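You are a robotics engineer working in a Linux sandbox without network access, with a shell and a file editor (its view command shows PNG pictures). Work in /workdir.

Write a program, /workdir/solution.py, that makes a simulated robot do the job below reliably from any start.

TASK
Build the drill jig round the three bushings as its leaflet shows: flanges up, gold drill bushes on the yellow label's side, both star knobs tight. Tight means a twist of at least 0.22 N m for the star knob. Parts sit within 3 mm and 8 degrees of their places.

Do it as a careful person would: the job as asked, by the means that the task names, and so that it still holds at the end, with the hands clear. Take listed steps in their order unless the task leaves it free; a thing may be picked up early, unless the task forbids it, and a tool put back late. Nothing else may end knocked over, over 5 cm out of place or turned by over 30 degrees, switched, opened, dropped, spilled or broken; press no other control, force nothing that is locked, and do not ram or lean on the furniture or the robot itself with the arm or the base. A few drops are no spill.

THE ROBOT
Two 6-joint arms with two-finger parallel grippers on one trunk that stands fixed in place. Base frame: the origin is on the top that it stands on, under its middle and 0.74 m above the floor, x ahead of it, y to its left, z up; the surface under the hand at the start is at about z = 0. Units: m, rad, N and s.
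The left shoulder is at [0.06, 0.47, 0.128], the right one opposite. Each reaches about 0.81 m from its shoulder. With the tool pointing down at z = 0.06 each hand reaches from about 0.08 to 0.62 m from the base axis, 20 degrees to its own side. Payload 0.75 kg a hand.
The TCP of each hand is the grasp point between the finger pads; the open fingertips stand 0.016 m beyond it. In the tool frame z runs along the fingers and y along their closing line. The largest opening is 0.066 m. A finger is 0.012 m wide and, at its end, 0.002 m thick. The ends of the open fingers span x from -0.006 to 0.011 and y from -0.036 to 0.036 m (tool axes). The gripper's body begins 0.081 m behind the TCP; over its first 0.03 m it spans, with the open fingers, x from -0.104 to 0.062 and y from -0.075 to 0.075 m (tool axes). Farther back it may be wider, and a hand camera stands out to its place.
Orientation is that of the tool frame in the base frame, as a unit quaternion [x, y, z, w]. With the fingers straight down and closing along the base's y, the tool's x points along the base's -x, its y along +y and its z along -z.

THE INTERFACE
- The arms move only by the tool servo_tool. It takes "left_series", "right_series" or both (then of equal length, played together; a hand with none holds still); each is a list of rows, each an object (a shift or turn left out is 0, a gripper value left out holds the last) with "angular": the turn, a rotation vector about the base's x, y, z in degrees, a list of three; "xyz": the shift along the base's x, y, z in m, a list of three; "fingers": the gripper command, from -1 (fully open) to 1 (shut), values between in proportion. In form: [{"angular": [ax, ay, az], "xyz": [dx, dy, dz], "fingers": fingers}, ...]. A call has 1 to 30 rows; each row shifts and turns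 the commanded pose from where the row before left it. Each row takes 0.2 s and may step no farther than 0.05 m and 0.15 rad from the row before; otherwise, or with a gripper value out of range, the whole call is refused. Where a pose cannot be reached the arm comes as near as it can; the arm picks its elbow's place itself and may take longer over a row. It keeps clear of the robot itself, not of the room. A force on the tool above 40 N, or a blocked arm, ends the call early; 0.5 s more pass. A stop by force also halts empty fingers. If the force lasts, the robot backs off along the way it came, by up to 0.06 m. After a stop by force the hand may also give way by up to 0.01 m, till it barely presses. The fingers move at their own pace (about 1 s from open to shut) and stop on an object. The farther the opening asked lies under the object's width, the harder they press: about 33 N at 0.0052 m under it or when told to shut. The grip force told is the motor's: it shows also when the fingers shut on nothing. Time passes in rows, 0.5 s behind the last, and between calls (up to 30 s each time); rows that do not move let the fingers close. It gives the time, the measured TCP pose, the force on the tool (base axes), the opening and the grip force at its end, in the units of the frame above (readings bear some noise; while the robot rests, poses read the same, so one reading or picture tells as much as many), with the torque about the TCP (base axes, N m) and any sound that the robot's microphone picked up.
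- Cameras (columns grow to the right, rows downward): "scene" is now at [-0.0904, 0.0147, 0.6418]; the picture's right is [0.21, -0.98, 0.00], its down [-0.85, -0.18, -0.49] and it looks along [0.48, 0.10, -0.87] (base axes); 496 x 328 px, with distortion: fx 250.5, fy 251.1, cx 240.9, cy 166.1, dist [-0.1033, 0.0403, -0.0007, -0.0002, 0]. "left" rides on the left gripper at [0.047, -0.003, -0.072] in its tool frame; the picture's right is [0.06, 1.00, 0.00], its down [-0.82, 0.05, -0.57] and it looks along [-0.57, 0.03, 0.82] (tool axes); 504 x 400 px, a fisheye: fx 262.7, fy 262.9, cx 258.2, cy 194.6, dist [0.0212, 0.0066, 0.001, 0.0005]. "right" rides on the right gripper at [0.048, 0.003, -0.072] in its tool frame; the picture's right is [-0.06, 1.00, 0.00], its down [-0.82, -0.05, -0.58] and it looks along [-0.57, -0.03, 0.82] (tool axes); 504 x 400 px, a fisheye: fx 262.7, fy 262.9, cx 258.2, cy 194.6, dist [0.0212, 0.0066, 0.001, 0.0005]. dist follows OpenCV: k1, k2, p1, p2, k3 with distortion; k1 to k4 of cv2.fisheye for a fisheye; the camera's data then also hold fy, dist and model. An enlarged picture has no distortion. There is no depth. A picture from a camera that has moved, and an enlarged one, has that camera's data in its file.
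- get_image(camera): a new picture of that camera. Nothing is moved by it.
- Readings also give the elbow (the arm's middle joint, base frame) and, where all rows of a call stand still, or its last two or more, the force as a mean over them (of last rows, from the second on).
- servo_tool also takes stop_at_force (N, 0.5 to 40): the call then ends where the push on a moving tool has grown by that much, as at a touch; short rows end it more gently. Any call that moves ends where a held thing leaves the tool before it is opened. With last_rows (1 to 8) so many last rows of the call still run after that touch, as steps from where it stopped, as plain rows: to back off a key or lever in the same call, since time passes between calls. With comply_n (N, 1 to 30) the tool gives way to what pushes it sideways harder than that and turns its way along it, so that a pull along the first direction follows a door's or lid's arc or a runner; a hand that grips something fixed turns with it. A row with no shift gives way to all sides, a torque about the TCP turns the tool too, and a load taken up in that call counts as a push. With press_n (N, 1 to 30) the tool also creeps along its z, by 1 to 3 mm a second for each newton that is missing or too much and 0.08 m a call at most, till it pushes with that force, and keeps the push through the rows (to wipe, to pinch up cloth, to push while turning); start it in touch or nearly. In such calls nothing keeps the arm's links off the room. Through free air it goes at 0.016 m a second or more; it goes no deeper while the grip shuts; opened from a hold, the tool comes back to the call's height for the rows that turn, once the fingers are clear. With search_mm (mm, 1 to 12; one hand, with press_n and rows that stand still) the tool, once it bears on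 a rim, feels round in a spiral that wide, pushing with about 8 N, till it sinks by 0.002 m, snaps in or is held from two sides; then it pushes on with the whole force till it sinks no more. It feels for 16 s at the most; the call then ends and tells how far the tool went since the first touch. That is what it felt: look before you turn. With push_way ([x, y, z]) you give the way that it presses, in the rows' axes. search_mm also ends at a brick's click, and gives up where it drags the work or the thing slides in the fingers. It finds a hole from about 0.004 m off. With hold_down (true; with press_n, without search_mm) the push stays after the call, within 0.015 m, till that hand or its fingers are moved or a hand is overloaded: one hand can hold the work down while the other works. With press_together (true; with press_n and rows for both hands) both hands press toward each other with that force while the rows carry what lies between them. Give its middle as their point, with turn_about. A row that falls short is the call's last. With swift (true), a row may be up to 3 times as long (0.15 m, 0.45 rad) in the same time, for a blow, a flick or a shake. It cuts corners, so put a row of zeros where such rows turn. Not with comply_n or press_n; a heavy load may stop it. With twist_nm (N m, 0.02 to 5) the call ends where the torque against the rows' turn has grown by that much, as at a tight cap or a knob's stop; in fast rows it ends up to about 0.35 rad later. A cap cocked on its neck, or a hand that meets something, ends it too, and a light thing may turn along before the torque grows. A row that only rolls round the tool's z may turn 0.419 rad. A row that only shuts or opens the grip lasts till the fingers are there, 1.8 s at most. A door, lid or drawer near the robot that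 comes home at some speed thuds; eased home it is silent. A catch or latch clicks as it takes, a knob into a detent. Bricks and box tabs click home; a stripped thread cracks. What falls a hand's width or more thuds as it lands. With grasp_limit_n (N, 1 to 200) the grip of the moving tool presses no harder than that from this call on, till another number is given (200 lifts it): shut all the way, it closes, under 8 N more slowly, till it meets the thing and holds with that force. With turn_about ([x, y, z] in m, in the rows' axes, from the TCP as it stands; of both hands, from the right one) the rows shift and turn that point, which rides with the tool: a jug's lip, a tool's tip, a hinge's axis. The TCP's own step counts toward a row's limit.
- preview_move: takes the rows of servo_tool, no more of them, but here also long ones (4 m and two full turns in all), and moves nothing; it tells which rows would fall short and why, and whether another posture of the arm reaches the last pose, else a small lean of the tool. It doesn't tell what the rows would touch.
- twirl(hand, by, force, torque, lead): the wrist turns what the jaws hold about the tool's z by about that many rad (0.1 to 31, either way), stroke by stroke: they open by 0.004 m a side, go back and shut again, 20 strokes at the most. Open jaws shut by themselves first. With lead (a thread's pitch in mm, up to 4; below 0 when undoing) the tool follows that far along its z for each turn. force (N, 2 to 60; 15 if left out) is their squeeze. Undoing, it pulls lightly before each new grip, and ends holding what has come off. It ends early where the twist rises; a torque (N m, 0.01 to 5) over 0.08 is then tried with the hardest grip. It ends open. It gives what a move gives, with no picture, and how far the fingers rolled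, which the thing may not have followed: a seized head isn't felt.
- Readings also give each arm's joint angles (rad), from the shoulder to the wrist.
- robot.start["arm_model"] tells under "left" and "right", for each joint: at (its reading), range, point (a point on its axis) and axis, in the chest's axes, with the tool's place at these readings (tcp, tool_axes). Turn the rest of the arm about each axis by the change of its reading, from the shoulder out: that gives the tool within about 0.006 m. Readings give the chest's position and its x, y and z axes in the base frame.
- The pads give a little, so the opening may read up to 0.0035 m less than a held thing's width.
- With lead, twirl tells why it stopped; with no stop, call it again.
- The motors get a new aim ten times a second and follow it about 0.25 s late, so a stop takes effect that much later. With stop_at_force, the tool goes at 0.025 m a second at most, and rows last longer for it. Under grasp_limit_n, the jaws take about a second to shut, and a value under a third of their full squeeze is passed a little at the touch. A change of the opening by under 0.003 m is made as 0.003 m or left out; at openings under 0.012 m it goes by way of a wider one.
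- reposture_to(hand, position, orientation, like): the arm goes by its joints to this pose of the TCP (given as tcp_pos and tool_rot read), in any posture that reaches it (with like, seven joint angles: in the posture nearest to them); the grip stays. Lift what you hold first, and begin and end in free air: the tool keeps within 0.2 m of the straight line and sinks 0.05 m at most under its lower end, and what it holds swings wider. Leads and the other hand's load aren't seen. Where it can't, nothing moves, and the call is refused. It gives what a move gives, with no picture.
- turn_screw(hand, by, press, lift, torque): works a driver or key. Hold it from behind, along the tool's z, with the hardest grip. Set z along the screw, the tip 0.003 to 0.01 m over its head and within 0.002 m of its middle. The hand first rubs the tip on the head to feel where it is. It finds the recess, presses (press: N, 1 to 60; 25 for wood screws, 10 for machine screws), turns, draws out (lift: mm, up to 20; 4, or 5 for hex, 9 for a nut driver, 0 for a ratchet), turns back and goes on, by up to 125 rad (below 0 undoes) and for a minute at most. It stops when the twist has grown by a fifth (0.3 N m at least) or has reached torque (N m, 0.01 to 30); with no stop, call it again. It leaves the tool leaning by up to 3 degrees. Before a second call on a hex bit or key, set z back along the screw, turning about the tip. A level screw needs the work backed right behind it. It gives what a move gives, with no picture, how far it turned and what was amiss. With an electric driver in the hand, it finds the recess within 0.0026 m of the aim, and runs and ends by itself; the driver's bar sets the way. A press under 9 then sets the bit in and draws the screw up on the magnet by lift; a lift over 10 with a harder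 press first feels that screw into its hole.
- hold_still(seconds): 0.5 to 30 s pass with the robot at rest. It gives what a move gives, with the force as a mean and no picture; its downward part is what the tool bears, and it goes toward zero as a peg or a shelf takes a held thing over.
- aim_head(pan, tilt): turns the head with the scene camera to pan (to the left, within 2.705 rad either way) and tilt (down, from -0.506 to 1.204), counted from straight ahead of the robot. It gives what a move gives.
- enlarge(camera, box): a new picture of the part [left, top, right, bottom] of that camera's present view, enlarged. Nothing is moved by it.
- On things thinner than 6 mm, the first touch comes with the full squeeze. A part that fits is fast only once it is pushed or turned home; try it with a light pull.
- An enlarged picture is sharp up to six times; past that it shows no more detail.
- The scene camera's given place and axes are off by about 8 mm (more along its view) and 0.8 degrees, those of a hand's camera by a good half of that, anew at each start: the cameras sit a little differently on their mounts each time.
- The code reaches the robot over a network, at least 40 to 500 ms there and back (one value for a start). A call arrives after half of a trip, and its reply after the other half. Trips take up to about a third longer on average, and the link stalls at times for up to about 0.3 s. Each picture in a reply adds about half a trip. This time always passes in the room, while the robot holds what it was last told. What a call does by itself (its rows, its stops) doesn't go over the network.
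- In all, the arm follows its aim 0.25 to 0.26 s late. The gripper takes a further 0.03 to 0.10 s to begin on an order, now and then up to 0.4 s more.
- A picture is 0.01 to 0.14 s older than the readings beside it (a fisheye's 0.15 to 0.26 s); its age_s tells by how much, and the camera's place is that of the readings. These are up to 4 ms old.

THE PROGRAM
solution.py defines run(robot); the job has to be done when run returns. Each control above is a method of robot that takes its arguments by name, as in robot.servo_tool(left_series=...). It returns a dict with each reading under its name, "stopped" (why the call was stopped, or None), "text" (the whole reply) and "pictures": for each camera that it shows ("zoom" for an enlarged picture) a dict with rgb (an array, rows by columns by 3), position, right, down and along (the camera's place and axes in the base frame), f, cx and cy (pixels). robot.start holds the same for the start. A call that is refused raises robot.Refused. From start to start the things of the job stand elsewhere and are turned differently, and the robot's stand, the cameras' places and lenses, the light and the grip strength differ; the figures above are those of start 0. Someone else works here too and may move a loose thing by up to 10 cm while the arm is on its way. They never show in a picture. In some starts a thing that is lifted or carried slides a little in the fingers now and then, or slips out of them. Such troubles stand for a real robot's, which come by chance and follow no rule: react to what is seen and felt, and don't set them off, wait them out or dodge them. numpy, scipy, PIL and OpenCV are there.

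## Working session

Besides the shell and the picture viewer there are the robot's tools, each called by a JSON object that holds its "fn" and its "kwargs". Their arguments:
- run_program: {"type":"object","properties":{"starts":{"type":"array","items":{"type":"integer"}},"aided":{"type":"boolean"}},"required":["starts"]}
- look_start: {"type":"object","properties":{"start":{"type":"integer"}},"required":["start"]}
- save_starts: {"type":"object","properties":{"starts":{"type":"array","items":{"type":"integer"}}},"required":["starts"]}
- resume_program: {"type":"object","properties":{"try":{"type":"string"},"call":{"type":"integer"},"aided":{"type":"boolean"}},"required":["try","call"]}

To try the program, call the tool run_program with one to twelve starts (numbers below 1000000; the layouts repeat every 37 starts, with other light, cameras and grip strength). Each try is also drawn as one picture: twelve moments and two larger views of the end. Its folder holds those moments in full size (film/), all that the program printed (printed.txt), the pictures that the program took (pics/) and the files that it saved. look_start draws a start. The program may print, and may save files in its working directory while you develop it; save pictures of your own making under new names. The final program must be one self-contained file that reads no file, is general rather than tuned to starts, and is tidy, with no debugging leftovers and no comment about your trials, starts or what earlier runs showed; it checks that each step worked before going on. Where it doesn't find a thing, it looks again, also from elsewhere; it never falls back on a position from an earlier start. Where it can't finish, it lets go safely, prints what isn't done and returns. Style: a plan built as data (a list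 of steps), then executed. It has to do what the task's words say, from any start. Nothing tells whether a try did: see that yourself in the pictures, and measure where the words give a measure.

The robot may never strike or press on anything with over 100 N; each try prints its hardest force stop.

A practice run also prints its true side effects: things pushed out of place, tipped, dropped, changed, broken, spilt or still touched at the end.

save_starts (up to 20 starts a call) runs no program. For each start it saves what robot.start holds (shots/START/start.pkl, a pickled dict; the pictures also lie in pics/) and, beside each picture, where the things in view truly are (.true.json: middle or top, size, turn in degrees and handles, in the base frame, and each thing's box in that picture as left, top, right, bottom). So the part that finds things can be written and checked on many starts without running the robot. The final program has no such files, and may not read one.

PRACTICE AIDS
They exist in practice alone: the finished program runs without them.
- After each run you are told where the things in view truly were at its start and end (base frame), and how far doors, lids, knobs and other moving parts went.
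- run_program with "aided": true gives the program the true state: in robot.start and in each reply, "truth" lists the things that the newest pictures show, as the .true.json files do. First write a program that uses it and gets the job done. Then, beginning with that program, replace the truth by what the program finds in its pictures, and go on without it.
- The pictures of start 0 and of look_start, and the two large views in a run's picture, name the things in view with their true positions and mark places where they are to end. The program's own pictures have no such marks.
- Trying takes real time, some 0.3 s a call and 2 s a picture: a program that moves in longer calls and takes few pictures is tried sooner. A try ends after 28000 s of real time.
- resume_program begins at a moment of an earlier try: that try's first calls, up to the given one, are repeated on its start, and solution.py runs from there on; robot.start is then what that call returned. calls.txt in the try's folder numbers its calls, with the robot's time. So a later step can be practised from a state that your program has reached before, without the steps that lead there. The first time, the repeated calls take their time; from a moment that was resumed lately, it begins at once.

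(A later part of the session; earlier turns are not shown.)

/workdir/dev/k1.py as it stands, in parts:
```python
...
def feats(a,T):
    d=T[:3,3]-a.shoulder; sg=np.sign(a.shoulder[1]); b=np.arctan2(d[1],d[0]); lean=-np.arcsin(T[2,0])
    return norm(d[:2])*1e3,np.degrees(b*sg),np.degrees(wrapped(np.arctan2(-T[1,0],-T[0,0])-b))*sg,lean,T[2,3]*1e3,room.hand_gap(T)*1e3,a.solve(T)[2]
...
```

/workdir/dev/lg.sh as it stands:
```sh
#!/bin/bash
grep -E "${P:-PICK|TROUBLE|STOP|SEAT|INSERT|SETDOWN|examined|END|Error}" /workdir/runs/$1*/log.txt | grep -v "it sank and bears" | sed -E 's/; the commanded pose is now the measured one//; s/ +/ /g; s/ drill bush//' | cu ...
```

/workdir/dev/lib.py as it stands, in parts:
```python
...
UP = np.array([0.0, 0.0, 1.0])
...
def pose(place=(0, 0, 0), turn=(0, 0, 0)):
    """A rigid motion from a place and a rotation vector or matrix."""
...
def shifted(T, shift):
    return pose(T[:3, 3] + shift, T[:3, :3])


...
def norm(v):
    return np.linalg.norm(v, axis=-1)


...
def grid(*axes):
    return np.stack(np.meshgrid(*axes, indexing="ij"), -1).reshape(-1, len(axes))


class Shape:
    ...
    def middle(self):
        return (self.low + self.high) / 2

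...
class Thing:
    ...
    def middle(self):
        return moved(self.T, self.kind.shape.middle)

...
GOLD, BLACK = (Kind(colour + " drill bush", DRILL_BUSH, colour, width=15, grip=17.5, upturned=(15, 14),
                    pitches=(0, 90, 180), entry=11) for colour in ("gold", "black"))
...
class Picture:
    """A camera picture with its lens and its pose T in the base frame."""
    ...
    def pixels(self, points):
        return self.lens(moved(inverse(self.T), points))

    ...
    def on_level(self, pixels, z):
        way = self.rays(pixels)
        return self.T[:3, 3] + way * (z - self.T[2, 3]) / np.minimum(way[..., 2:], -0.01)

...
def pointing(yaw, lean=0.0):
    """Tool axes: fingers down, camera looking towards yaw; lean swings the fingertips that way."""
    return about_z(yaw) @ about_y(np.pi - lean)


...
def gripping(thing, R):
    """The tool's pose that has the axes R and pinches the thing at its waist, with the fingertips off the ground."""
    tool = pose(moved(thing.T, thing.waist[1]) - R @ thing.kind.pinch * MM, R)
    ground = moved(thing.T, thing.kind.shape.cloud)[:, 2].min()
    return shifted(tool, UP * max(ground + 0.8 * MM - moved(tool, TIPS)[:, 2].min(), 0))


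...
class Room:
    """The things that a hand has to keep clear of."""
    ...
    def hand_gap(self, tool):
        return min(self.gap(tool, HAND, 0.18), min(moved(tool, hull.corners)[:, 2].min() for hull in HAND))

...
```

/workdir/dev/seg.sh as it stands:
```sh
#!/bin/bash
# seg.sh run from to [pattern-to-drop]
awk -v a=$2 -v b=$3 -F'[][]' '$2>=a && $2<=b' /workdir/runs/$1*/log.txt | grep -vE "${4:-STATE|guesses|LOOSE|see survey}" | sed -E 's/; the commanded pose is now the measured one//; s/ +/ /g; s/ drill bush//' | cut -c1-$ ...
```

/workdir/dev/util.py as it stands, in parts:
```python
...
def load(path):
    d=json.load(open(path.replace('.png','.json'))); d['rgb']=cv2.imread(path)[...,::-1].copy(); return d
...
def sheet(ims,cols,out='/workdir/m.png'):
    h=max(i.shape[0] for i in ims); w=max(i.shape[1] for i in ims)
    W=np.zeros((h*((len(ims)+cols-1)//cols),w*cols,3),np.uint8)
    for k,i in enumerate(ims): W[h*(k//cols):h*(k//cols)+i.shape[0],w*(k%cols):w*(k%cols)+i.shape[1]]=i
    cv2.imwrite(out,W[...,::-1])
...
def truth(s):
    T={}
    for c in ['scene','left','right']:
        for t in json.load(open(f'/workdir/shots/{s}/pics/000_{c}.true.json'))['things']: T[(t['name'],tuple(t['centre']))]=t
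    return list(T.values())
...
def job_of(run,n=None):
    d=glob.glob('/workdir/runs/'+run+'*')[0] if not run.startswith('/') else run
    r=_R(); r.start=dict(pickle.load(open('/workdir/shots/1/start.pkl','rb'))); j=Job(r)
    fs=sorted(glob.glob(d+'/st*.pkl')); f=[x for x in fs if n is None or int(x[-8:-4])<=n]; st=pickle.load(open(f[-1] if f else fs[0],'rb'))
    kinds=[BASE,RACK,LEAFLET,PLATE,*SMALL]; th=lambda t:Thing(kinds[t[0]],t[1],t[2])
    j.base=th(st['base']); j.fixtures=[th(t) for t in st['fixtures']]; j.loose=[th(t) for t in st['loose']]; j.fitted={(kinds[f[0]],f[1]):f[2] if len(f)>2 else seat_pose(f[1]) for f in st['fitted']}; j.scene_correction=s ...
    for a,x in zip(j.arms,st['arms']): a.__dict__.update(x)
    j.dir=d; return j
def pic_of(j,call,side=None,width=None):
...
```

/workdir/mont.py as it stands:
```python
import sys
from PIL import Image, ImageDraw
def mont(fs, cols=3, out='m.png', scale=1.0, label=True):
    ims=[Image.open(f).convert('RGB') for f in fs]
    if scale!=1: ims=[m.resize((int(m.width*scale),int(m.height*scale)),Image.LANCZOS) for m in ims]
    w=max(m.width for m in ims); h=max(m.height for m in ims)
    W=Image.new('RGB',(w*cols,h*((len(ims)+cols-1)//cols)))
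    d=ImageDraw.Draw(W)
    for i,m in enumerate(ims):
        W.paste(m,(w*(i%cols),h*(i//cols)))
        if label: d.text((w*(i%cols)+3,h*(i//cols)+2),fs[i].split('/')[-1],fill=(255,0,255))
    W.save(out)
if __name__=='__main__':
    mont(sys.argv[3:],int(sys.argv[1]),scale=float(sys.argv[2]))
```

View /workdir/m.png

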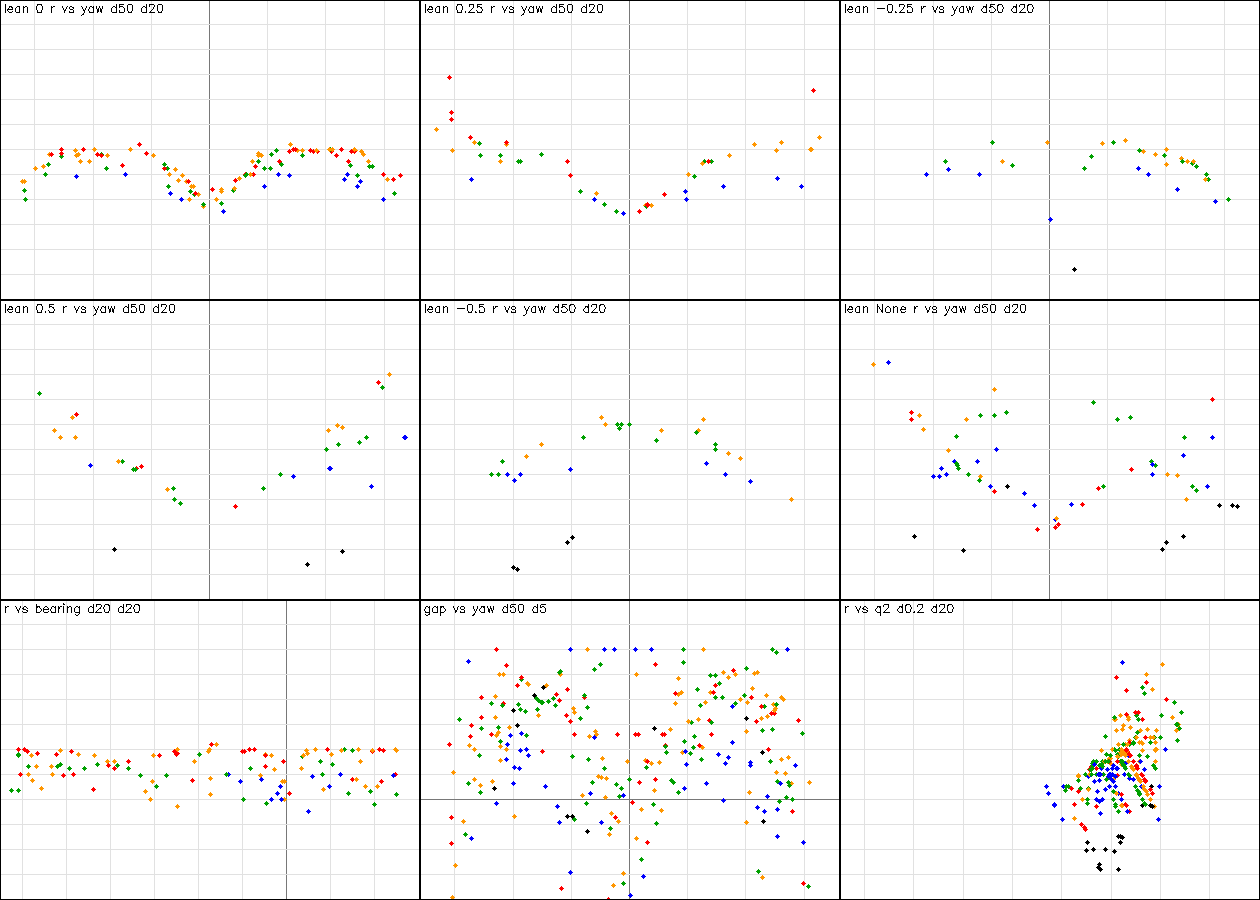

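```bash
cd /workdir/dev; cat > k2.py <<'EOF'
from k1 import *
def loc(S): return np.array([shifted(T,-a.shoulder*[1,1,0]) for a,T in S])
TB,TO=loc(B),loc(OK)
def margin(p,T):
    H=p[0]; P=np.array([[p[1],p[2],p[3]],[p[1],-p[2],p[3]],[p[5],0,p[6]],[p[8],0,p[9]],[p[11],p[12],p[13]],[p[11],-p[12],p[13]]]); c=np.array([p[4],p[4],p[7],p[10],p[14],p[14]])
    W=np.einsum('nij,kj->nki',T[:,:3,:3],P)+T[:,None,:3,3]*1e3
    W[...,2]=np.maximum(W[...,2]-H,0)
    return (norm(W)-c).min(1)
best=None; rng=np.random.default_rng(0)
for t in range(25):
    p0=np.array([110,0,75,-85,105,-70,-100,80,50,-80,85,0,30,-140,100.])+rng.normal(0,12,15)*(t>0)
    r=least_squares(lambda p:np.r_[margin(p,TB),.02*(p-p0)],p0,loss='soft_l1',f_scale=2)
    if best is None or r.cost<best.cost: best=r
p=best.x; m=margin(p,TB); print(p.round(),np.percentile(m,[0,1,5,50,95,99,100]).round(1),np.percentile(margin(p,TO),[0,.5,2]).round(1))
F=np.array([feats(*b) for b in B]); print(np.c_[F,m][np.argsort(-m)[:8]].round(1))
EOF
python3 k2.py
```

```text
[  44.   -1.   34.  -40.  147.  -82. -186.  169.   35. -113.  143.   -2.   47.  -92.  150.] [-23.5 -12.7  -8.4  -0.1   9.8  21.5  39.8] [-22.2  -5.9  -0.8]
[[ 250.  -116.8 -138.1   -0.7   80.    27.7    2.6   39.8]
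 [ 145.   -15.   -21.4   -0.7   80.    30.     2.3   27.7]
 [ 135.  -102.9  -12.8   -0.7   80.    30.     2.4   23.7]
 [ 238.  -124.  -154.5   -0.2   18.    11.     2.6   21.8]
 [ 136.   -75.1   18.6   -0.7   80.    30.     2.4   21.3]
 [ 150.   -26.6  135.5    0.8   80.    30.     2.3   18.6]
 [ 124.   -84.1    4.8   -0.7   80.    30.     2.4   18. ]
 [ 150.1   25.7  -35.8    0.9  140.    -6.4    2.8   15. ]]
```

```bash
cd /workdir/dev; grep -h "out of reach" ../runs/0[23]*/log.txt | sed -E 's/.*\(row [0-9]+: //' | cut -c1-70 | sort | uniq -c | sort -rn | head; P="PICK|TROUBLE|STOP|SETDOWN" N=200 ./lg.sh 033_start8 | tail -24 | head -9; echo; P="PICK|TROUBLE|STOP|SETDOWN|examined star" N=200 ./lg.sh 033_start9 | awk 'NR>12' | head -24
```

```text
      2 the arm would meet the robot's body; short by 0.008 m and 0.0 rad)"]
      1 the arm would meet the robot's body; short by 0.009 m and 0.0 rad)"]
      1 the arm would meet the robot's body; short by 0.003 m and 0.0 rad)"]
      1 the arm is stretched; short by 0.033 m and 0.0 rad)']
      1 the arm is stretched; short by 0.032 m and 0.0 rad)']
      1 the arm is stretched; short by 0.013 m and 0.0 rad)']
      1 the arm is stretched; short by 0.008 m and 0.0 rad)']
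      1 joint 5 at its end (1 is at the shoulder); short by 0.009 m and 0.07 r
      1 joint 5 at its end (1 is at the shoulder); short by 0.006 m and 0.035 
      1 joint 5 at its end (1 is at the shoulder); short by 0.004 m and 0.035 
[731] PICK t=1265 left black at [101. 80. 7.] pitch 90 lean 0.82 yaw -0 -> [100. 80. 0.] cost 8.03 open 31
[738] servo_tool STOP: stopped in row 4 (left hand): the force on the tool passed its limit at 49 N (the readings are from after t
[738] TROUBLE the left arm was stopped in row 4 (left hand): the force on the tool passed its limit at 49 N (the readings are from
[754] PICK t=1299 left black at [101. 80. 7.] pitch 90 lean 0.00 yaw -179 -> [90. 80. 7.] cost 0.11 open 31
[763] SETDOWN
[771] PICK t=1333 left black at [100. 78. 8.] pitch 90 lean 0.82 yaw -0 -> [100. 80. 0.] cost 10.84 open 31
[778] servo_tool STOP: stopped in row 5 (left hand): the force on the tool passed its limit at 47 N (the readings are from after t
[778] TROUBLE the left arm was stopped in row 5 (left hand): the force on the tool passed its limit at 47 N (the readings are from
[794] PICK t=1365 left black at [101. 79. 8.] pitch 90 lean 0.82 yaw 0 -> [100. 80. 0.] cost 12.51 open 31

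[278] PICK t=445 right plate at [ 218. -123. 6.] pitch 0 lean 0.00 yaw -90 -> [ 401. -149. 60.] cost 0.92 open 66
[290] servo_tool STOP: stopped in row 6 (right hand): the held thing left the tool []
[290] TROUBLE the right arm was stopped in row 6 (right hand): the held thing left the tool
[307] PICK t=491 right plate at [ 219. -124. 6.] pitch 0 lean 0.25 yaw 88 -> [ 401. -149. 60.] cost 1.57 open 66
[334] PICK t=530 right washer at [138. 17. 5.] pitch 0 lean 0.00 yaw 152 -> [ 387. -264. 72.] cost 0.33 open 50
[357] PICK t=561 left washer at [427. 87. 5.] pitch 0 lean 0.00 yaw -169 -> [280. 0. 0.] cost 0.11 open 50
[366] SETDOWN
[374] PICK t=592 right washer at [280. -1. 5.] pitch 0 lean 0.25 yaw -150 -> [416. -36. 72.] cost 0.91 open 50
[398] PICK t=628 right star knob at [ 53. -284. 13.] pitch 0 lean -0.25 yaw -130 -> [ 100. -160. 0.] cost 0.50 open 53
[402] examined star knob [ 52. -281. 12.] 0 0.82 -> 0.85
[406] SETDOWN
[415] PICK t=656 right star knob at [ 99. -159. 13.] pitch 0 lean 0.00 yaw -90 -> [ 385. -264. 81.] cost 0.16 open 53
[419] examined star knob [ 100. -160. 12.] 0 0.82 -> 0.81
[439] TROUBLE no star knob can be reached
[455] PICK t=723 right star knob at [ 319. -589. 16.] pitch 64 lean 0.65 yaw 124 -> [ 432. -388. 11.] cost 4.57 open 53
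[460] examined star knob [ 308. -589. 8.] 64 0.53 -> 0.14
[460] TROUBLE the star knob is not where it was
[477] examined star knob [ 313. -584. 15.] 0 0.88 -> 0.79
[478] TROUBLE no star knob can be reached
[492] examined star knob [ 314. -583. 15.] 0 0.88 -> 0.81
[493] TROUBLE no star knob can be reached
[507] examined star knob [ 313. -583. 15.] 0 0.89 -> 0.80
[508] TROUBLE no star knob can be reached
[522] examined star knob [ 314. -583. 15.] 0 0.88 -> 0.82
```

```bash
cd /workdir/dev; N=14 ./seg.sh 033_start8 731 739; cat > k3.py <<'EOF'
from util import *
j=job_of('033_start8',731); p=pic_of(j,735) if 0 else None
print([(t.kind.name,t.middle.round(3)) for t in j.loose])
for c in (725,): pass
EOF
ls ../runs/033_start8/pics | tail -8; ls ../runs/033_start8/film; cd /workdir; python3 mont.py 2 1 runs/033_start8/film/$(ls runs/033_start8/film | sed -n 11p) runs/033_start9/o0492.jpg 2>&1 | tail -1
```

```text
[731] PICK t=1265 left black at [101. 80. 7.] pitch 90 lean 0.82 yaw -0 -> [100. 80. 0.] cost 8.03 open 31
[732] spread 50.0 -> 49.6 0.0
[735] move z 61.1 err [-0.72 -1.79 9.35] [-0.18 0.03 0.51] F [ 1. 3. 18.]
[736] see examine sup 0.55 n 221 d [ 0.41 -0.85 -1.76] [-0.02 -0.18 10.39]
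[736] examined black [102. 80. 8.] 90 0.55 -> 0.55
[737] spread 31.0 -> 30.7 0.0
[738] servo_tool STOP: stopped in row 4 (left hand): the force on the tool passed its limit at 49 N (the readings are from after the stop) []
[738] TROUBLE the left arm was stopped in row 4 (left hand): the force on the tool passed its limit at 49 N (the readings are from after the stop)
[738] q [ 1. 0.48 1.63 0.72 1.45 -2.41] wanted [ 1.04 0.54 1.67 0.74 1.42 -2.43] err [ 23.83 -4.64 31.1 -49.38 -34.14 33.49]
[739] spread 42.7 -> 42.6 0.2
949_zoom.json
949_zoom.png
950_zoom.json
950_zoom.png
951_zoom.json
951_zoom.png
956_zoom.json
956_zoom.png
00_0s.png
01_44s.png
02_130s.png
03_189s.png
04_269s.png
05_415s.png
06_575s.png
07_893s.png
08_1052s.png
09_1232s.png
10_1399s.png
11_1567s.png
```

View /workdir/runs/033_start9/film.png

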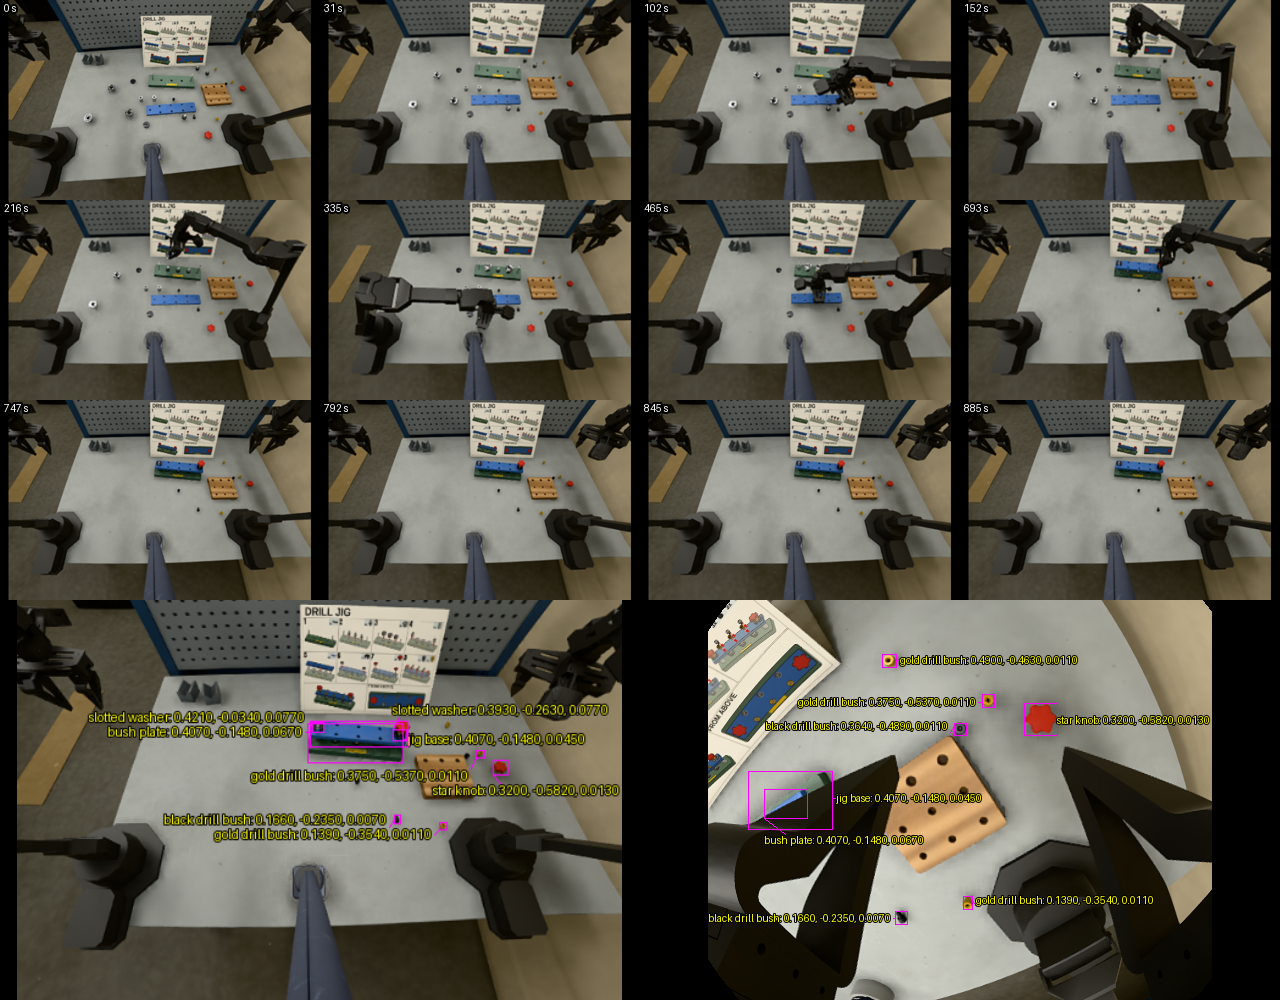

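```bash
cd /workdir/dev; cat > k3.py <<'EOF'
from util import *
ims=[]
for s in (9,0,12,3):
    f=sorted(glob.glob('/workdir/runs/033_start%d/pics/*_scene.png'%s))[1]; p=Picture(load(f)); im=np.ascontiguousarray(cv2.resize(p.rgb,None,fx=1.5,fy=1.5))
    for y in (-.9,-.8,-.7,-.6,.6,.7,.8):
        for u in p.pixels(grid(np.arange(-.1,.8,.02),[y],[0])): cv2.circle(im,tuple((u*1.5).astype(int)),1,(255,0,0) if abs(y)==.7 else (0,255,0),-1)
    ims.append(im)
sheet(ims,2)
for s in range(20):
    try: t=truth(s)
    except Exception: continue
    b=[x for x in t if x['name']=='jig base'][0]['centre']; v=[x['centre'][:2] for x in t if x['name']=='vee block']
    P=np.array([x['centre'] for x in t if 'vee' not in x['name'] and 'leaf' not in x['name']])
    print(s,np.round(b[:2],2),np.round(v[:1],2),'y',P[:,1].min().round(2),P[:,1].max().round(2),'x',P[:,0].min().round(2),P[:,0].max().round(2),'near %.3f'%min(norm(P[:,:2]-[.06,g*.47]).min() for g in(1,-1)),sorted({x['name'] for x in t}-{'jig base','locating spigot','undrilled bushing','gold drill bush','black drill bush','bush plate','spacer pillar','slotted washer','star knob','bush block','vee block'}))
EOF
python3 k3.py
```

```text
0 [0.34 0.08] [] y -0.29 0.34 x 0.1 0.49 near 0.255 []
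1 [0.3  0.08] [] y -0.35 0.46 x -0.04 0.39 near 0.213 []
2 [ 0.34 -0.12] [] y -0.5 0.25 x 0.06 0.5 near 0.194 []
3 [0.28 0.08] [] y -0.33 0.46 x 0.11 0.45 near 0.151 []
4 [ 0.39 -0.01] [] y -0.48 0.34 x 0.09 0.5 near 0.204 []
5 [ 0.34 -0.02] [] y -0.45 0.39 x 0.06 0.46 near 0.168 []
6 [0.34 0.08] [] y -0.31 0.34 x 0.11 0.49 near 0.218 []
7 [0.34 0.08] [] y -0.34 0.38 x 0.14 0.5 near 0.186 []
8 [0.28 0.03] [] y -0.38 0.48 x -0.0 0.42 near 0.130 []
9 [ 0.41 -0.15] [] y -0.54 0.32 x 0.14 0.5 near 0.140 []
10 [0.34 0.08] [] y -0.34 0.56 x 0.03 0.49 near 0.173 []
11 [ 0.37 -0.06] [] y -0.43 0.35 x 0.06 0.56 near 0.150 []
12 [0.39 0.05] [] y -0.35 0.34 x 0.06 0.48 near 0.182 []
13 [0.34 0.08] [] y -0.34 0.46 x 0.14 0.55 near 0.181 []
14 [ 0.34 -0.02] [] y -0.41 0.43 x 0.05 0.48 near 0.236 []
15 [ 0.34 -0.02] [] y -0.48 0.36 x 0.16 0.49 near 0.183 []
16 [0.34 0.03] [] y -0.37 0.46 x 0.09 0.49 near 0.153 []
17 [ 0.34 -0.15] [] y -0.52 0.3 x 0.05 0.49 near 0.129 []
18 [0.34 0.08] [] y -0.33 0.5 x 0.07 0.44 near 0.204 []
19 [0.28 0.03] [] y -0.39 0.34 x 0.03 0.42 near 0.157 []
```

View /workdir/m.png

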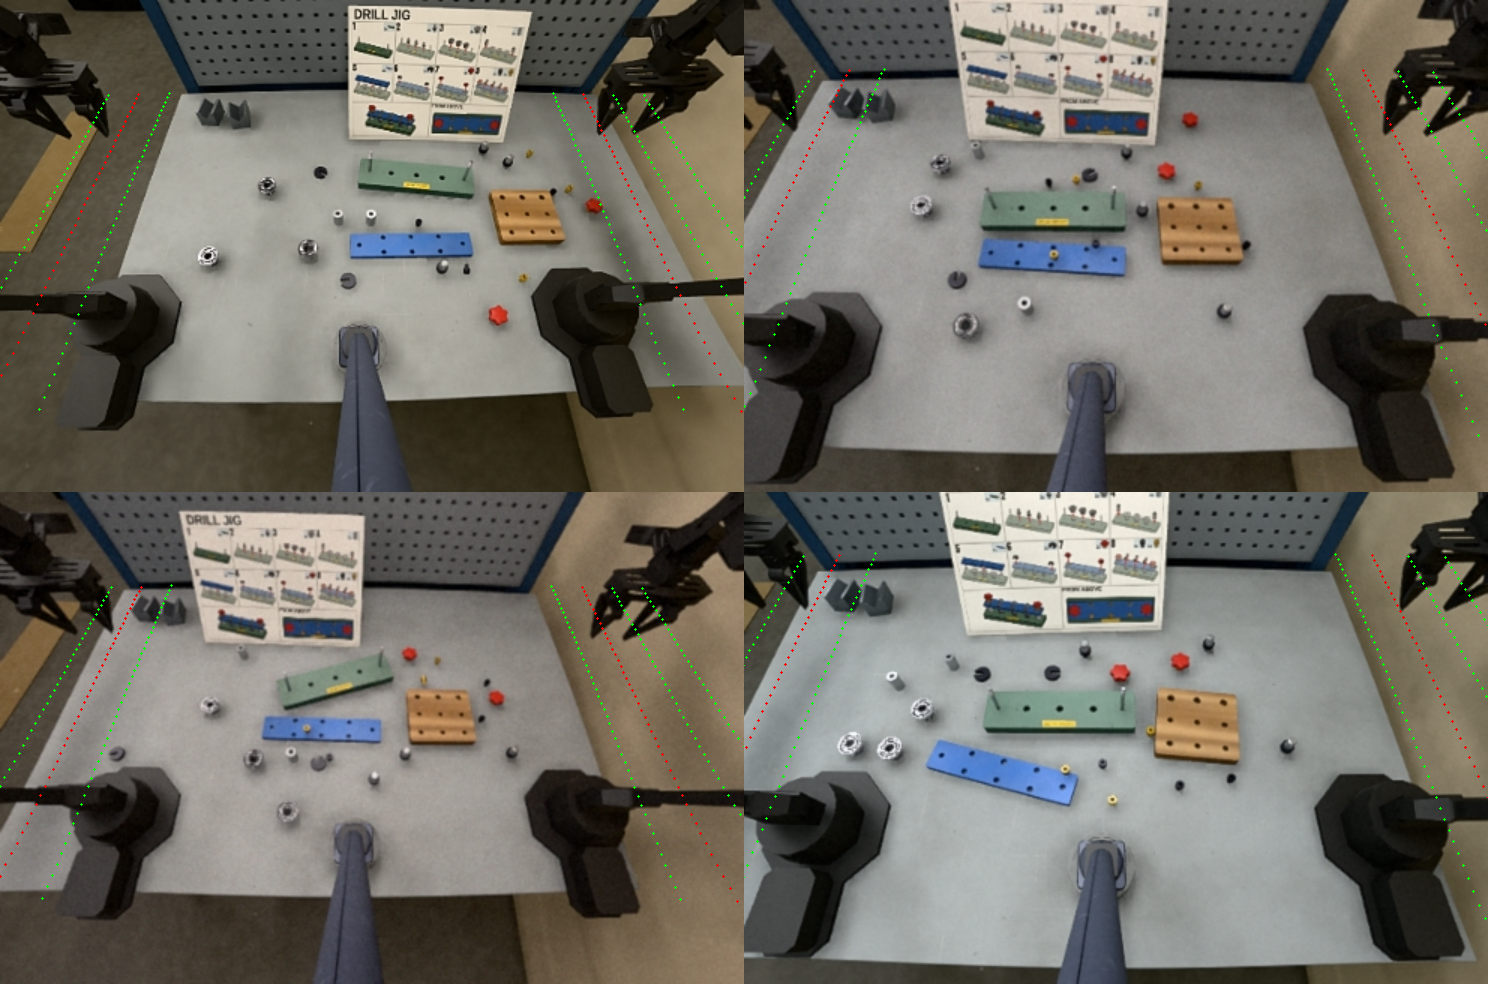

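```bash
cd /workdir/dev; cat > k3.py <<'EOF'
from util import *
for s,u,e in ((9,(570,396),(622,95)),(0,(1290-744,455),(1310-744,82)),(12,(505,898-492),(528,592-492)),(3,(1285-744,968-492),(1330-744,573-492))):
    p=Picture(load(sorted(glob.glob('/workdir/runs/033_start%d/pics/*_scene.png'%s))[1]))
    print(s,'wall foot',p.on_level(np.array(u)/1.5,-.74),'bench corner',p.on_level(np.array(e)/1.5,0))
j=job_of('033_start8',731); room=Room([],j.arms)
t=[t for t in j.loose if t.kind is BLACK][0]
g=gripping(t,pointing(0,.82)); print([round(room.hand_gap(g@pose(-UP*d))*1e3,1) for d in (0,.025,.06)])
EOF
python3 k3.py; P="PICK|TROUBLE|SETDOWN|examined pillar" N=200 ./lg.sh 033_start0 | grep -n "" | sed -n '17,52p'
```

```text
9 wall foot [-0.053  -0.8437 -0.74  ] bench corner [ 0.7826 -0.8279  0.    ]
0 wall foot [-0.157  -0.6176 -0.74  ] bench corner [ 0.7267 -0.5348  0.    ]
12 wall foot [-0.089  -0.5716 -0.74  ] bench corner [ 0.7483 -0.5132  0.    ]
3 wall foot [-0.1971 -0.572  -0.74  ] bench corner [ 0.7065 -0.5622  0.    ]
[np.float64(-9.0), np.float64(-15.5), np.float64(-19.3)]
17:[291] examined pillar [246. 357. 12.] 90 0.55 -> 0.48
18:[292] examined pillar [246. 356. 9.] 90 0.54 -> 0.47
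19:[293] examined pillar [246. 355. 8.] 90 0.51 -> 0.46
20:[296] examined pillar [328. 12. 36.] 90 0.49 -> 0.41
21:[297] examined pillar [244. 353. 9.] 90 0.48 -> 0.48
22:[298] examined pillar [411. 130. 15.] 0 0.41 -> 0.62
23:[299] examined pillar [328. 65. 30.] 90 0.40 -> 0.41
24:[300] examined pillar [329. 140. 38.] 0 0.38 -> 0.32
25:[301] examined pillar [351. 251. 14.] 90 0.37 -> 0.66
26:[302] examined pillar [330. 11. 48.] 90 0.37 -> 0.38
27:[303] examined pillar [344. 233. 20.] 0 0.34 -> 0.28
28:[303] PICK t=514 left pillar at [411. 130. 15.] pitch 0 lean 0.00 yaw 90 -> [330. 193. 24.] cost 0.53 open 38
29:[307] examined pillar [398. 125. 12.] 0 0.62 -> 0.00
30:[307] TROUBLE the pillar is not where it was
31:[324] examined pillar [336. 27. 34.] 90 0.49 -> 0.23
32:[325] examined pillar [342. 88. 38.] 90 0.32 -> 0.27
33:[326] examined pillar [353. 135. 37.] 90 0.32 -> 0.20
34:[327] examined pillar [337. 31. 35.] 90 0.31 -> 0.24
35:[331] examined pillar [245. 350. 14.] 90 0.51 -> 0.68
36:[332] examined pillar [196. 346. 20.] 0 0.42 -> 0.61
37:[333] examined pillar [196. 347. 20.] 0 0.41 -> 0.61
38:[334] examined pillar [196. 354. 14.] 90 0.36 -> 0.52
39:[334] PICK t=567 left pillar at [196. 346. 20.] pitch 0 lean -0.25 yaw -135 -> [329. -37. 24.] cost 0.69 open 38
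40:[338] examined pillar [217. 350. 17.] 0 0.61 -> 0.00
41:[338] TROUBLE the pillar is not where it was
42:[356] examined pillar [246. 355. 9.] 90 0.53 -> 0.48
43:[357] examined pillar [247. 352. 16.] 90 0.53 -> 0.59
44:[358] examined pillar [245. 354. 8.] 90 0.51 -> 0.49
45:[359] examined pillar [381. 363. 13.] 90 0.36 -> 0.41
46:[362] examined pillar [328. 12. 37.] 90 0.49 -> 0.36
47:[363] examined pillar [412. 132. 15.] 0 0.41 -> 0.62
48:[364] examined pillar [331. 140. 39.] 0 0.39 -> 0.27
49:[365] examined pillar [329. 66. 31.] 90 0.38 -> 0.36
50:[366] examined pillar [329. 138. 35.] 0 0.38 -> 0.32
51:[367] examined pillar [351. 251. 14.] 90 0.37 -> 0.65
52:[368] examined pillar [350. 234. 20.] 0 0.35 -> 0.22
```

```bash
cd /workdir/dev; ls; wc -l src/*; cat src/40_arm*
```

```text
a.txt
a1.py
a2.py
a3.py
a4.py
b.txt
base0.py
build.py
cache_1.pkl
cache_11.pkl
cache_12.pkl
cache_13.pkl
cache_14.pkl
cache_17.pkl
cache_4.pkl
cache_5.pkl
cache_6.pkl
cache_8.pkl
d1.py
dbg.py
e.py
ed.py
extra_plate.py
extra_plate2.py
f1.py
f2.py
g1.py
g2.py
g3.py
g4.py
k1.py
k2.py
k3.py
kin0.py
l1.py
l2.py
lg.sh
lib.py
m1.py
m2.py
mk.sh
mos.py
p1.py
p2.py
poses005.pkl
prof.py
s1.py
s2.py
s3.py
s4.py
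seg.sh
sm.sh
src
t1.py
util.py
v1.py
v2.py
vis0.py
   81 src/10_geometry.py
  216 src/20_shapes.py
  120 src/25_parts.py
  186 src/30_vision.py
  193 src/35_survey.py
  274 src/40_arm.py
   67 src/45_calibration.py
  189 src/50_planner.py
  635 src/60_job.py
 1961 total


# ---------------------------------------------------------------- the arms

class Trouble(Exception):
    """A step did not work; the state is safe, and the step may be tried afresh."""


def about_y(angle):
    c, s = np.cos(angle), np.sin(angle)
    return np.array([[c, 0, s], [0, 1, 0], [-s, 0, c]])


def about_z(angle):
    c, s = np.cos(angle), np.sin(angle)
    return np.array([[c, -s, 0], [s, c, 0], [0, 0, 1]])


def pointing(yaw, lean=0.0):
    """Tool axes: fingers down, camera looking towards yaw; lean swings the fingertips that way."""
    return about_z(yaw) @ about_y(np.pi - lean)


class Arm:
    """One arm: its kinematics, its calibration, and motion that allows for the joints' friction."""
    JOINTS = [0, 1, 3, 4, 5, 6]
    # The spread of the calibrated errors: six joint offsets and the sag of three joints.
    ERROR_SPREAD = np.array([0.02, 0.02, 0.02, 0.04, 0.04, 0.04, 0.01, 0.01, 0.01])

    def __init__(self, robot, side):
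        self.robot, self.side = robot, side
        start = robot.start
        model = start["arm_model"][side]
        points, at = np.array(model["point"]), np.array(model["at"])[self.JOINTS]
        self.limits = np.array(model["range"])[self.JOINTS]
        self.sign = np.sign(model["axis"][0][2])
        self.shoulder = points[1] + np.round(start["chest position"], 3)
        self.upper = (about_z(self.sign * at[0]) @ about_y(at[1])).T @ (points[3] - points[1])
        self.fore, self.hand = norm(points[5] - points[3]), norm(model["tcp"] - points[5])
        self.lens = Picture(start["pictures"][side])
        self.errors = np.zeros(len(self.ERROR_SPREAD))
        self.aim, self.way, self.bias, self.doubt = None, np.zeros(6), np.zeros(6), 3.0
        self.held, self.hold = None, None
        self.shunned = []   # tool poses that have led to trouble
        self.take(start)
        self.mount = inverse(self.chain(self.q)) @ self.lens.told

    def links(self, q):
        """The elbow's place and the tool's pose for joint angles q."""
        R = about_z(self.sign * q[0]) @ about_y(q[1])
        elbow = self.shoulder + R @ self.upper
        R = R @ about_y(q[2])
        wrist = elbow + self.fore * R[:, 2]
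        R = R @ about_z(self.sign * q[3]) @ about_y(q[4]) @ about_z(self.sign * q[5])
        return elbow, pose(wrist + self.hand * R[:, 2], R)

    def chain(self, q):
        return self.links(q)[1]

    def unchain(self, T):
        """The joint angles (elbow up, wrist bent down) that give the pose T, or None."""
        x, y, z = T[:3, 3] - self.hand * T[:3, 2] - self.shoulder
        span, upper = norm([x, y, z]), norm(self.upper)
        if not abs(upper - self.fore) < span < upper + self.fore:
            return None
        slope = np.arctan2(np.hypot(x, y), z)
        first = slope - np.arccos((span ** 2 + upper ** 2 - self.fore ** 2) / (2 * span * upper))
        second = slope + np.arccos((span ** 2 + self.fore ** 2 - upper ** 2) / (2 * span * self.fore))
        bearing, lift = np.arctan2(y, x), first - np.arctan2(self.upper[0], self.upper[2])
        W = (about_z(bearing) @ about_y(second)).T @ T[:3, :3]
        return np.array([self.sign * bearing, lift, second - lift, self.sign * np.arctan2(W[1, 2], W[0, 2]),
                         np.arccos(np.clip(W[2, 2], -1, 1)), self.sign * np.arctan2(W[2, 1], -W[2, 0])])

    def bends(self, q, errors):
        """How far the true joint angles lie from the read ones."""
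        levers = np.sin([q[1] + 0.2, q[1] + q[2], q[1] + q[2] + q[4]])
        loads = np.array([[0.7, 0.4, 0.1], [0, 0.8, 0.2], [0, 0, 1]]) @ levers * errors[6:9]
        return errors[:6] + [0, loads[0], loads[1], 0, loads[2], 0]

    def tool(self, q=None, errors=None):
        """The tool's true pose."""
        q, errors = self.q if q is None else q, self.errors if errors is None else errors
        return self.chain(q + self.bends(q, errors))

    def solve(self, T):
        """The joint readings at which the tool truly has the pose T; None where the elbow would be nearly straight."""
        true = self.unchain(T)
        if true is None or true[2] < 0.28:
            return None
        return true - self.bends(true - self.bends(true, self.errors), self.errors)

    def take(self, reply):
        """Takes in a reply's readings; the tool's and elbow's places refine the rounded angles."""
        self.reply = reply
        told = np.array(reply[self.side + "_joint angles"])[self.JOINTS]
        T = pose(reply[self.side + "_tcp_pos"], Rotation.from_quat(reply[self.side + "_tool_rot"]).as_matrix())

        def misfit(q):
            elbow, tool = self.links(q)
            return np.r_[difference(tool, T) / ([1e-4] * 3 + [8e-4] * 3),
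                         (elbow - reply[self.side + "_elbow"]) / 3e-4, (q - told) / 8e-4]

        self.q = told - np.linalg.lstsq(slopes(misfit, told), misfit(told), rcond=None)[0]
        self.width = reply[self.side + "_width"]

    def aim_for(self, q, way):
        """The command that brings the joints to q, moving each its way, against weight and friction."""
        reach = norm((self.chain(q)[:3, 3] - self.shoulder)[:2])
        droop = np.array([0, 0.062 * reach - 0.0015, 0.002, 0, 0.005, 0])
        friction = np.array([0.0027, 0.011 + 0.021 * reach, 0.004, 0.0023, 0.0015, 0.0032])
        return q - droop + friction * way - self.bias

    def anchor(self):
        """Makes the commanded pose known, by commanding the one at which the arm rests."""
        self.aim, self.way = self.aim_for(self.q, 0), np.zeros(6)
        T = self.chain(self.aim)
        try:
            self.take(self.robot.reposture_to(hand=self.side, position=T[:3, 3].tolist(),
                                              orientation=Rotation.from_matrix(T[:3, :3]).as_quat().tolist(),
                                              like=np.insert(self.aim, 2, 0).tolist()))
        except self.robot.Refused:
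            pass

    def rows(self, path):
        """Rows for servo_tool that lead the joints along the path, after taking up their slack."""
        if self.aim is None:
            self.anchor()
        aims, previous = [], self.q
        for q in path:
            way = np.where(np.abs(q - previous) > 3e-4, np.sign(q - previous), self.way)
            if not aims and len(path) > 1 and (way != self.way).any():
                aims.append(self.aim_for(previous, 0.8 * way))
            aims.append(self.aim_for(q, way))
            self.way, previous = way, q
        rows = []
        for aim in aims:
            change = difference(self.chain(aim), self.chain(self.aim))
            only_rolls = np.abs(aim - self.aim)[:5].max() < 1e-9
            if only_rolls:
                change[3:] = self.chain(aim)[:3, 2] * self.sign * (aim - self.aim)[5]
            pieces = int(max(norm(change[:3]) / 0.049, norm(change[3:]) / (0.4 if only_rolls else 0.148))) + 1
            rows += [{"xyz": list(change[:3] / pieces), "angular": list(np.degrees(change[3:]) / pieces)}] * pieces
            self.aim = aim
        return rows

    def play(self, rows, **options):
        """Sends one call's rows and tells whether they ran to their end."""
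        self.take(self.robot.servo_tool(**{self.side + "_series": rows}, **options))
        if self.reply["stopped"]:
            self.aim = None
        return not self.reply["stopped"]

    def send(self, rows):
        for first in range(0, len(rows), 30):
            if not self.play(rows[first:first + 30]):
                raise Trouble(f"the {self.side} arm was {self.reply['stopped']}")

    def follow(self, path, free=True):
        """Moves along a path of joint angles. In free air, the arm learns from where it comes to rest."""
        self.doubt += 0.1 + 2 * norm(path[-1] - self.q)
        self.send(self.rows(path))
        if not free:
            return
        error = difference(self.tool(), self.tool(path[-1]))
        if norm(error[:3]) > 0.03 or norm(error[3:]) > 0.1:
            self.aim = None
            raise Trouble(f"the {self.side} arm did not arrive")
        self.doubt /= 1 + self.doubt
        self.bias += self.doubt * np.clip(self.q - path[-1], -0.03, 0.03)

    def press(self, force, **options):
        """Presses straight down with the force."""
        self.aim = None
        self.play([{}] * 4, press_n=force, push_way=[0, 0, -1], **options)

    @property
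    def roll(self):
        """How far the hand is turned on its wrist, clockwise as seen from behind."""
        return self.sign * self.q[5]

    def twist(self, angle, step=0.148, **options):
        """Turns the hand clockwise on its wrist, and tells whether it went all the way."""
        if self.aim is None:
            self.anchor()
        count = int(abs(angle) / step) + 1
        row = {"angular": list(np.degrees(self.chain(self.aim)[:3, 2] * angle / count))}
        self.aim[5], self.way[5] = self.aim[5] + self.sign * angle, np.sign(self.sign * angle)
        return self.play([row] * count, **options)

    def torque(self):
        """The clockwise twist that the hand exerts when it points down."""
        return self.reply[self.side + "_ft_torque"][2]

    def postures(self, poses):
        path = [self.solve(T) for T in poses]
        if any(q is None for q in path):
            raise Trouble("a pose lies out of reach")
        return path

    def straight(self, T, step=0.03, start=None):
        """Joint angles along the straight way to T, easing to a stop."""
        start = self.tool() if start is None else start
        change = difference(T, start)
        count = int(max(norm(change[:3]) / step, norm(change[3:]) / 0.12)) + 1
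        parts = np.linspace(0, 1, count + 1)[1:]
        if norm(change[:3]) / count > 0.006 or norm(change[3:]) / count > 0.04:
            parts = np.r_[parts[:-1], 1 - 0.4 / count, 1 - 0.1 / count, 1]
        return self.postures(nudged(start, part * change) for part in parts)

    def swing(self, start, end):
        """Joint angles along a smooth arc between two postures that does not dip under its lower end."""
        first, last = self.tool(start), self.tool(end)
        count = int(max(norm(last[:3, 3] - first[:3, 3]) / 0.03, np.abs(end - start).max() / 0.1)) + 3
        path = []
        for part in (1 - np.cos(np.linspace(0, np.pi, count + 1)[1:])) / 2:
            q = start + part * (end - start)
            T = self.tool(q)
            raised = self.solve(shifted(T, UP * max(min(first[2, 3], last[2, 3]) - T[2, 3], 0)))
            path.append(q if raised is None else raised)
        return path

    def rise(self, height):
        """Joint angles along the way straight up. Near the end of its reach, the hand leans to get there."""
        T = shifted(self.tool(), UP * height)
        axis = np.cross(unit((T[:3, 3] - self.shoulder) * [1, 1, 0]), UP)
        for lean in np.arange(0, 0.6, 0.04) if height > 0.004 else ():
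            end = nudged(T, np.r_[0, 0, 0, lean * axis])
            q = self.solve(end)
            if q is not None and q[2] > 0.45:
                return self.straight(end)
        return [self.q]

    def wind_back(self, T):
        """Rolls the open hand round just over the pose T, and lowers it there."""
        over = shifted(T, UP * max(self.tool()[2, 3] - T[2, 3], 0.006))
        end = self.solve(over)
        self.follow([np.r_[end[:5], self.q[5]], end] + self.straight(T, 0.012, over))

    def move(self, T, step=0.03, free=True):
        self.follow(self.straight(T, step), free)

    def strain(self, T):
        """How ill the pose T suits the arm; infinite where it is out of reach."""
        q = self.solve(T)
        if q is None:
            return np.inf
        margins = np.minimum(q - self.limits[:, 0], self.limits[:, 1] - q) - [0.1, 0.1, 0.2, 0.2, 0.08, 0.15]
        if margins.min() < 0 or q[2] < 0.5 or q[4] < 0.25 or abs(self.links(q)[0][1]) > 0.57:
            return np.inf
        shunned = sum(norm(difference(T, other) / ([0.015] * 3 + [0.4] * 3)) < 1 for other in self.shunned)
        return 6 * max(0.75 - q[2], 0) + 6 * max(0.45 - q[4], 0) + 2 * max(0.2 - margins.min(), 0) + 1.5 * shunned

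    def spread(self, width):
        """Sets the fingers' opening; 0 shuts them with their full squeeze."""
        self.send([{"fingers": float(np.clip(1 - 2 * width / OPENING, -1, 1))}])

    def fingers(self):
        width = round(self.width / MM, 1)
        return fingers(width, width)

    def look(self, points=None):
        """A picture from the hand's camera, enlarged round the points if there are any."""
        if points is None:
            reply = self.robot.get_image(camera=self.side)
        else:
            self.lens.T = self.tool() @ self.mount
            pixels = self.lens.pixels(points)
            middle = np.clip((pixels.min(0) + pixels.max(0)) / 2, 45, self.lens.size - 45)
            half = np.clip(np.ptp(pixels, axis=0).max() / 2, 42, 170)
            corners = np.clip([middle - half, middle + half], 0, self.lens.size)
            reply = self.robot.enlarge(camera=self.side, box=[int(v) for v in corners.ravel()])
        picture = Picture(reply["pictures"][self.side if points is None else "zoom"])
        picture.T, picture.blockers = self.tool() @ self.mount, [(self.fingers(), self.tool())]
        return picture
```

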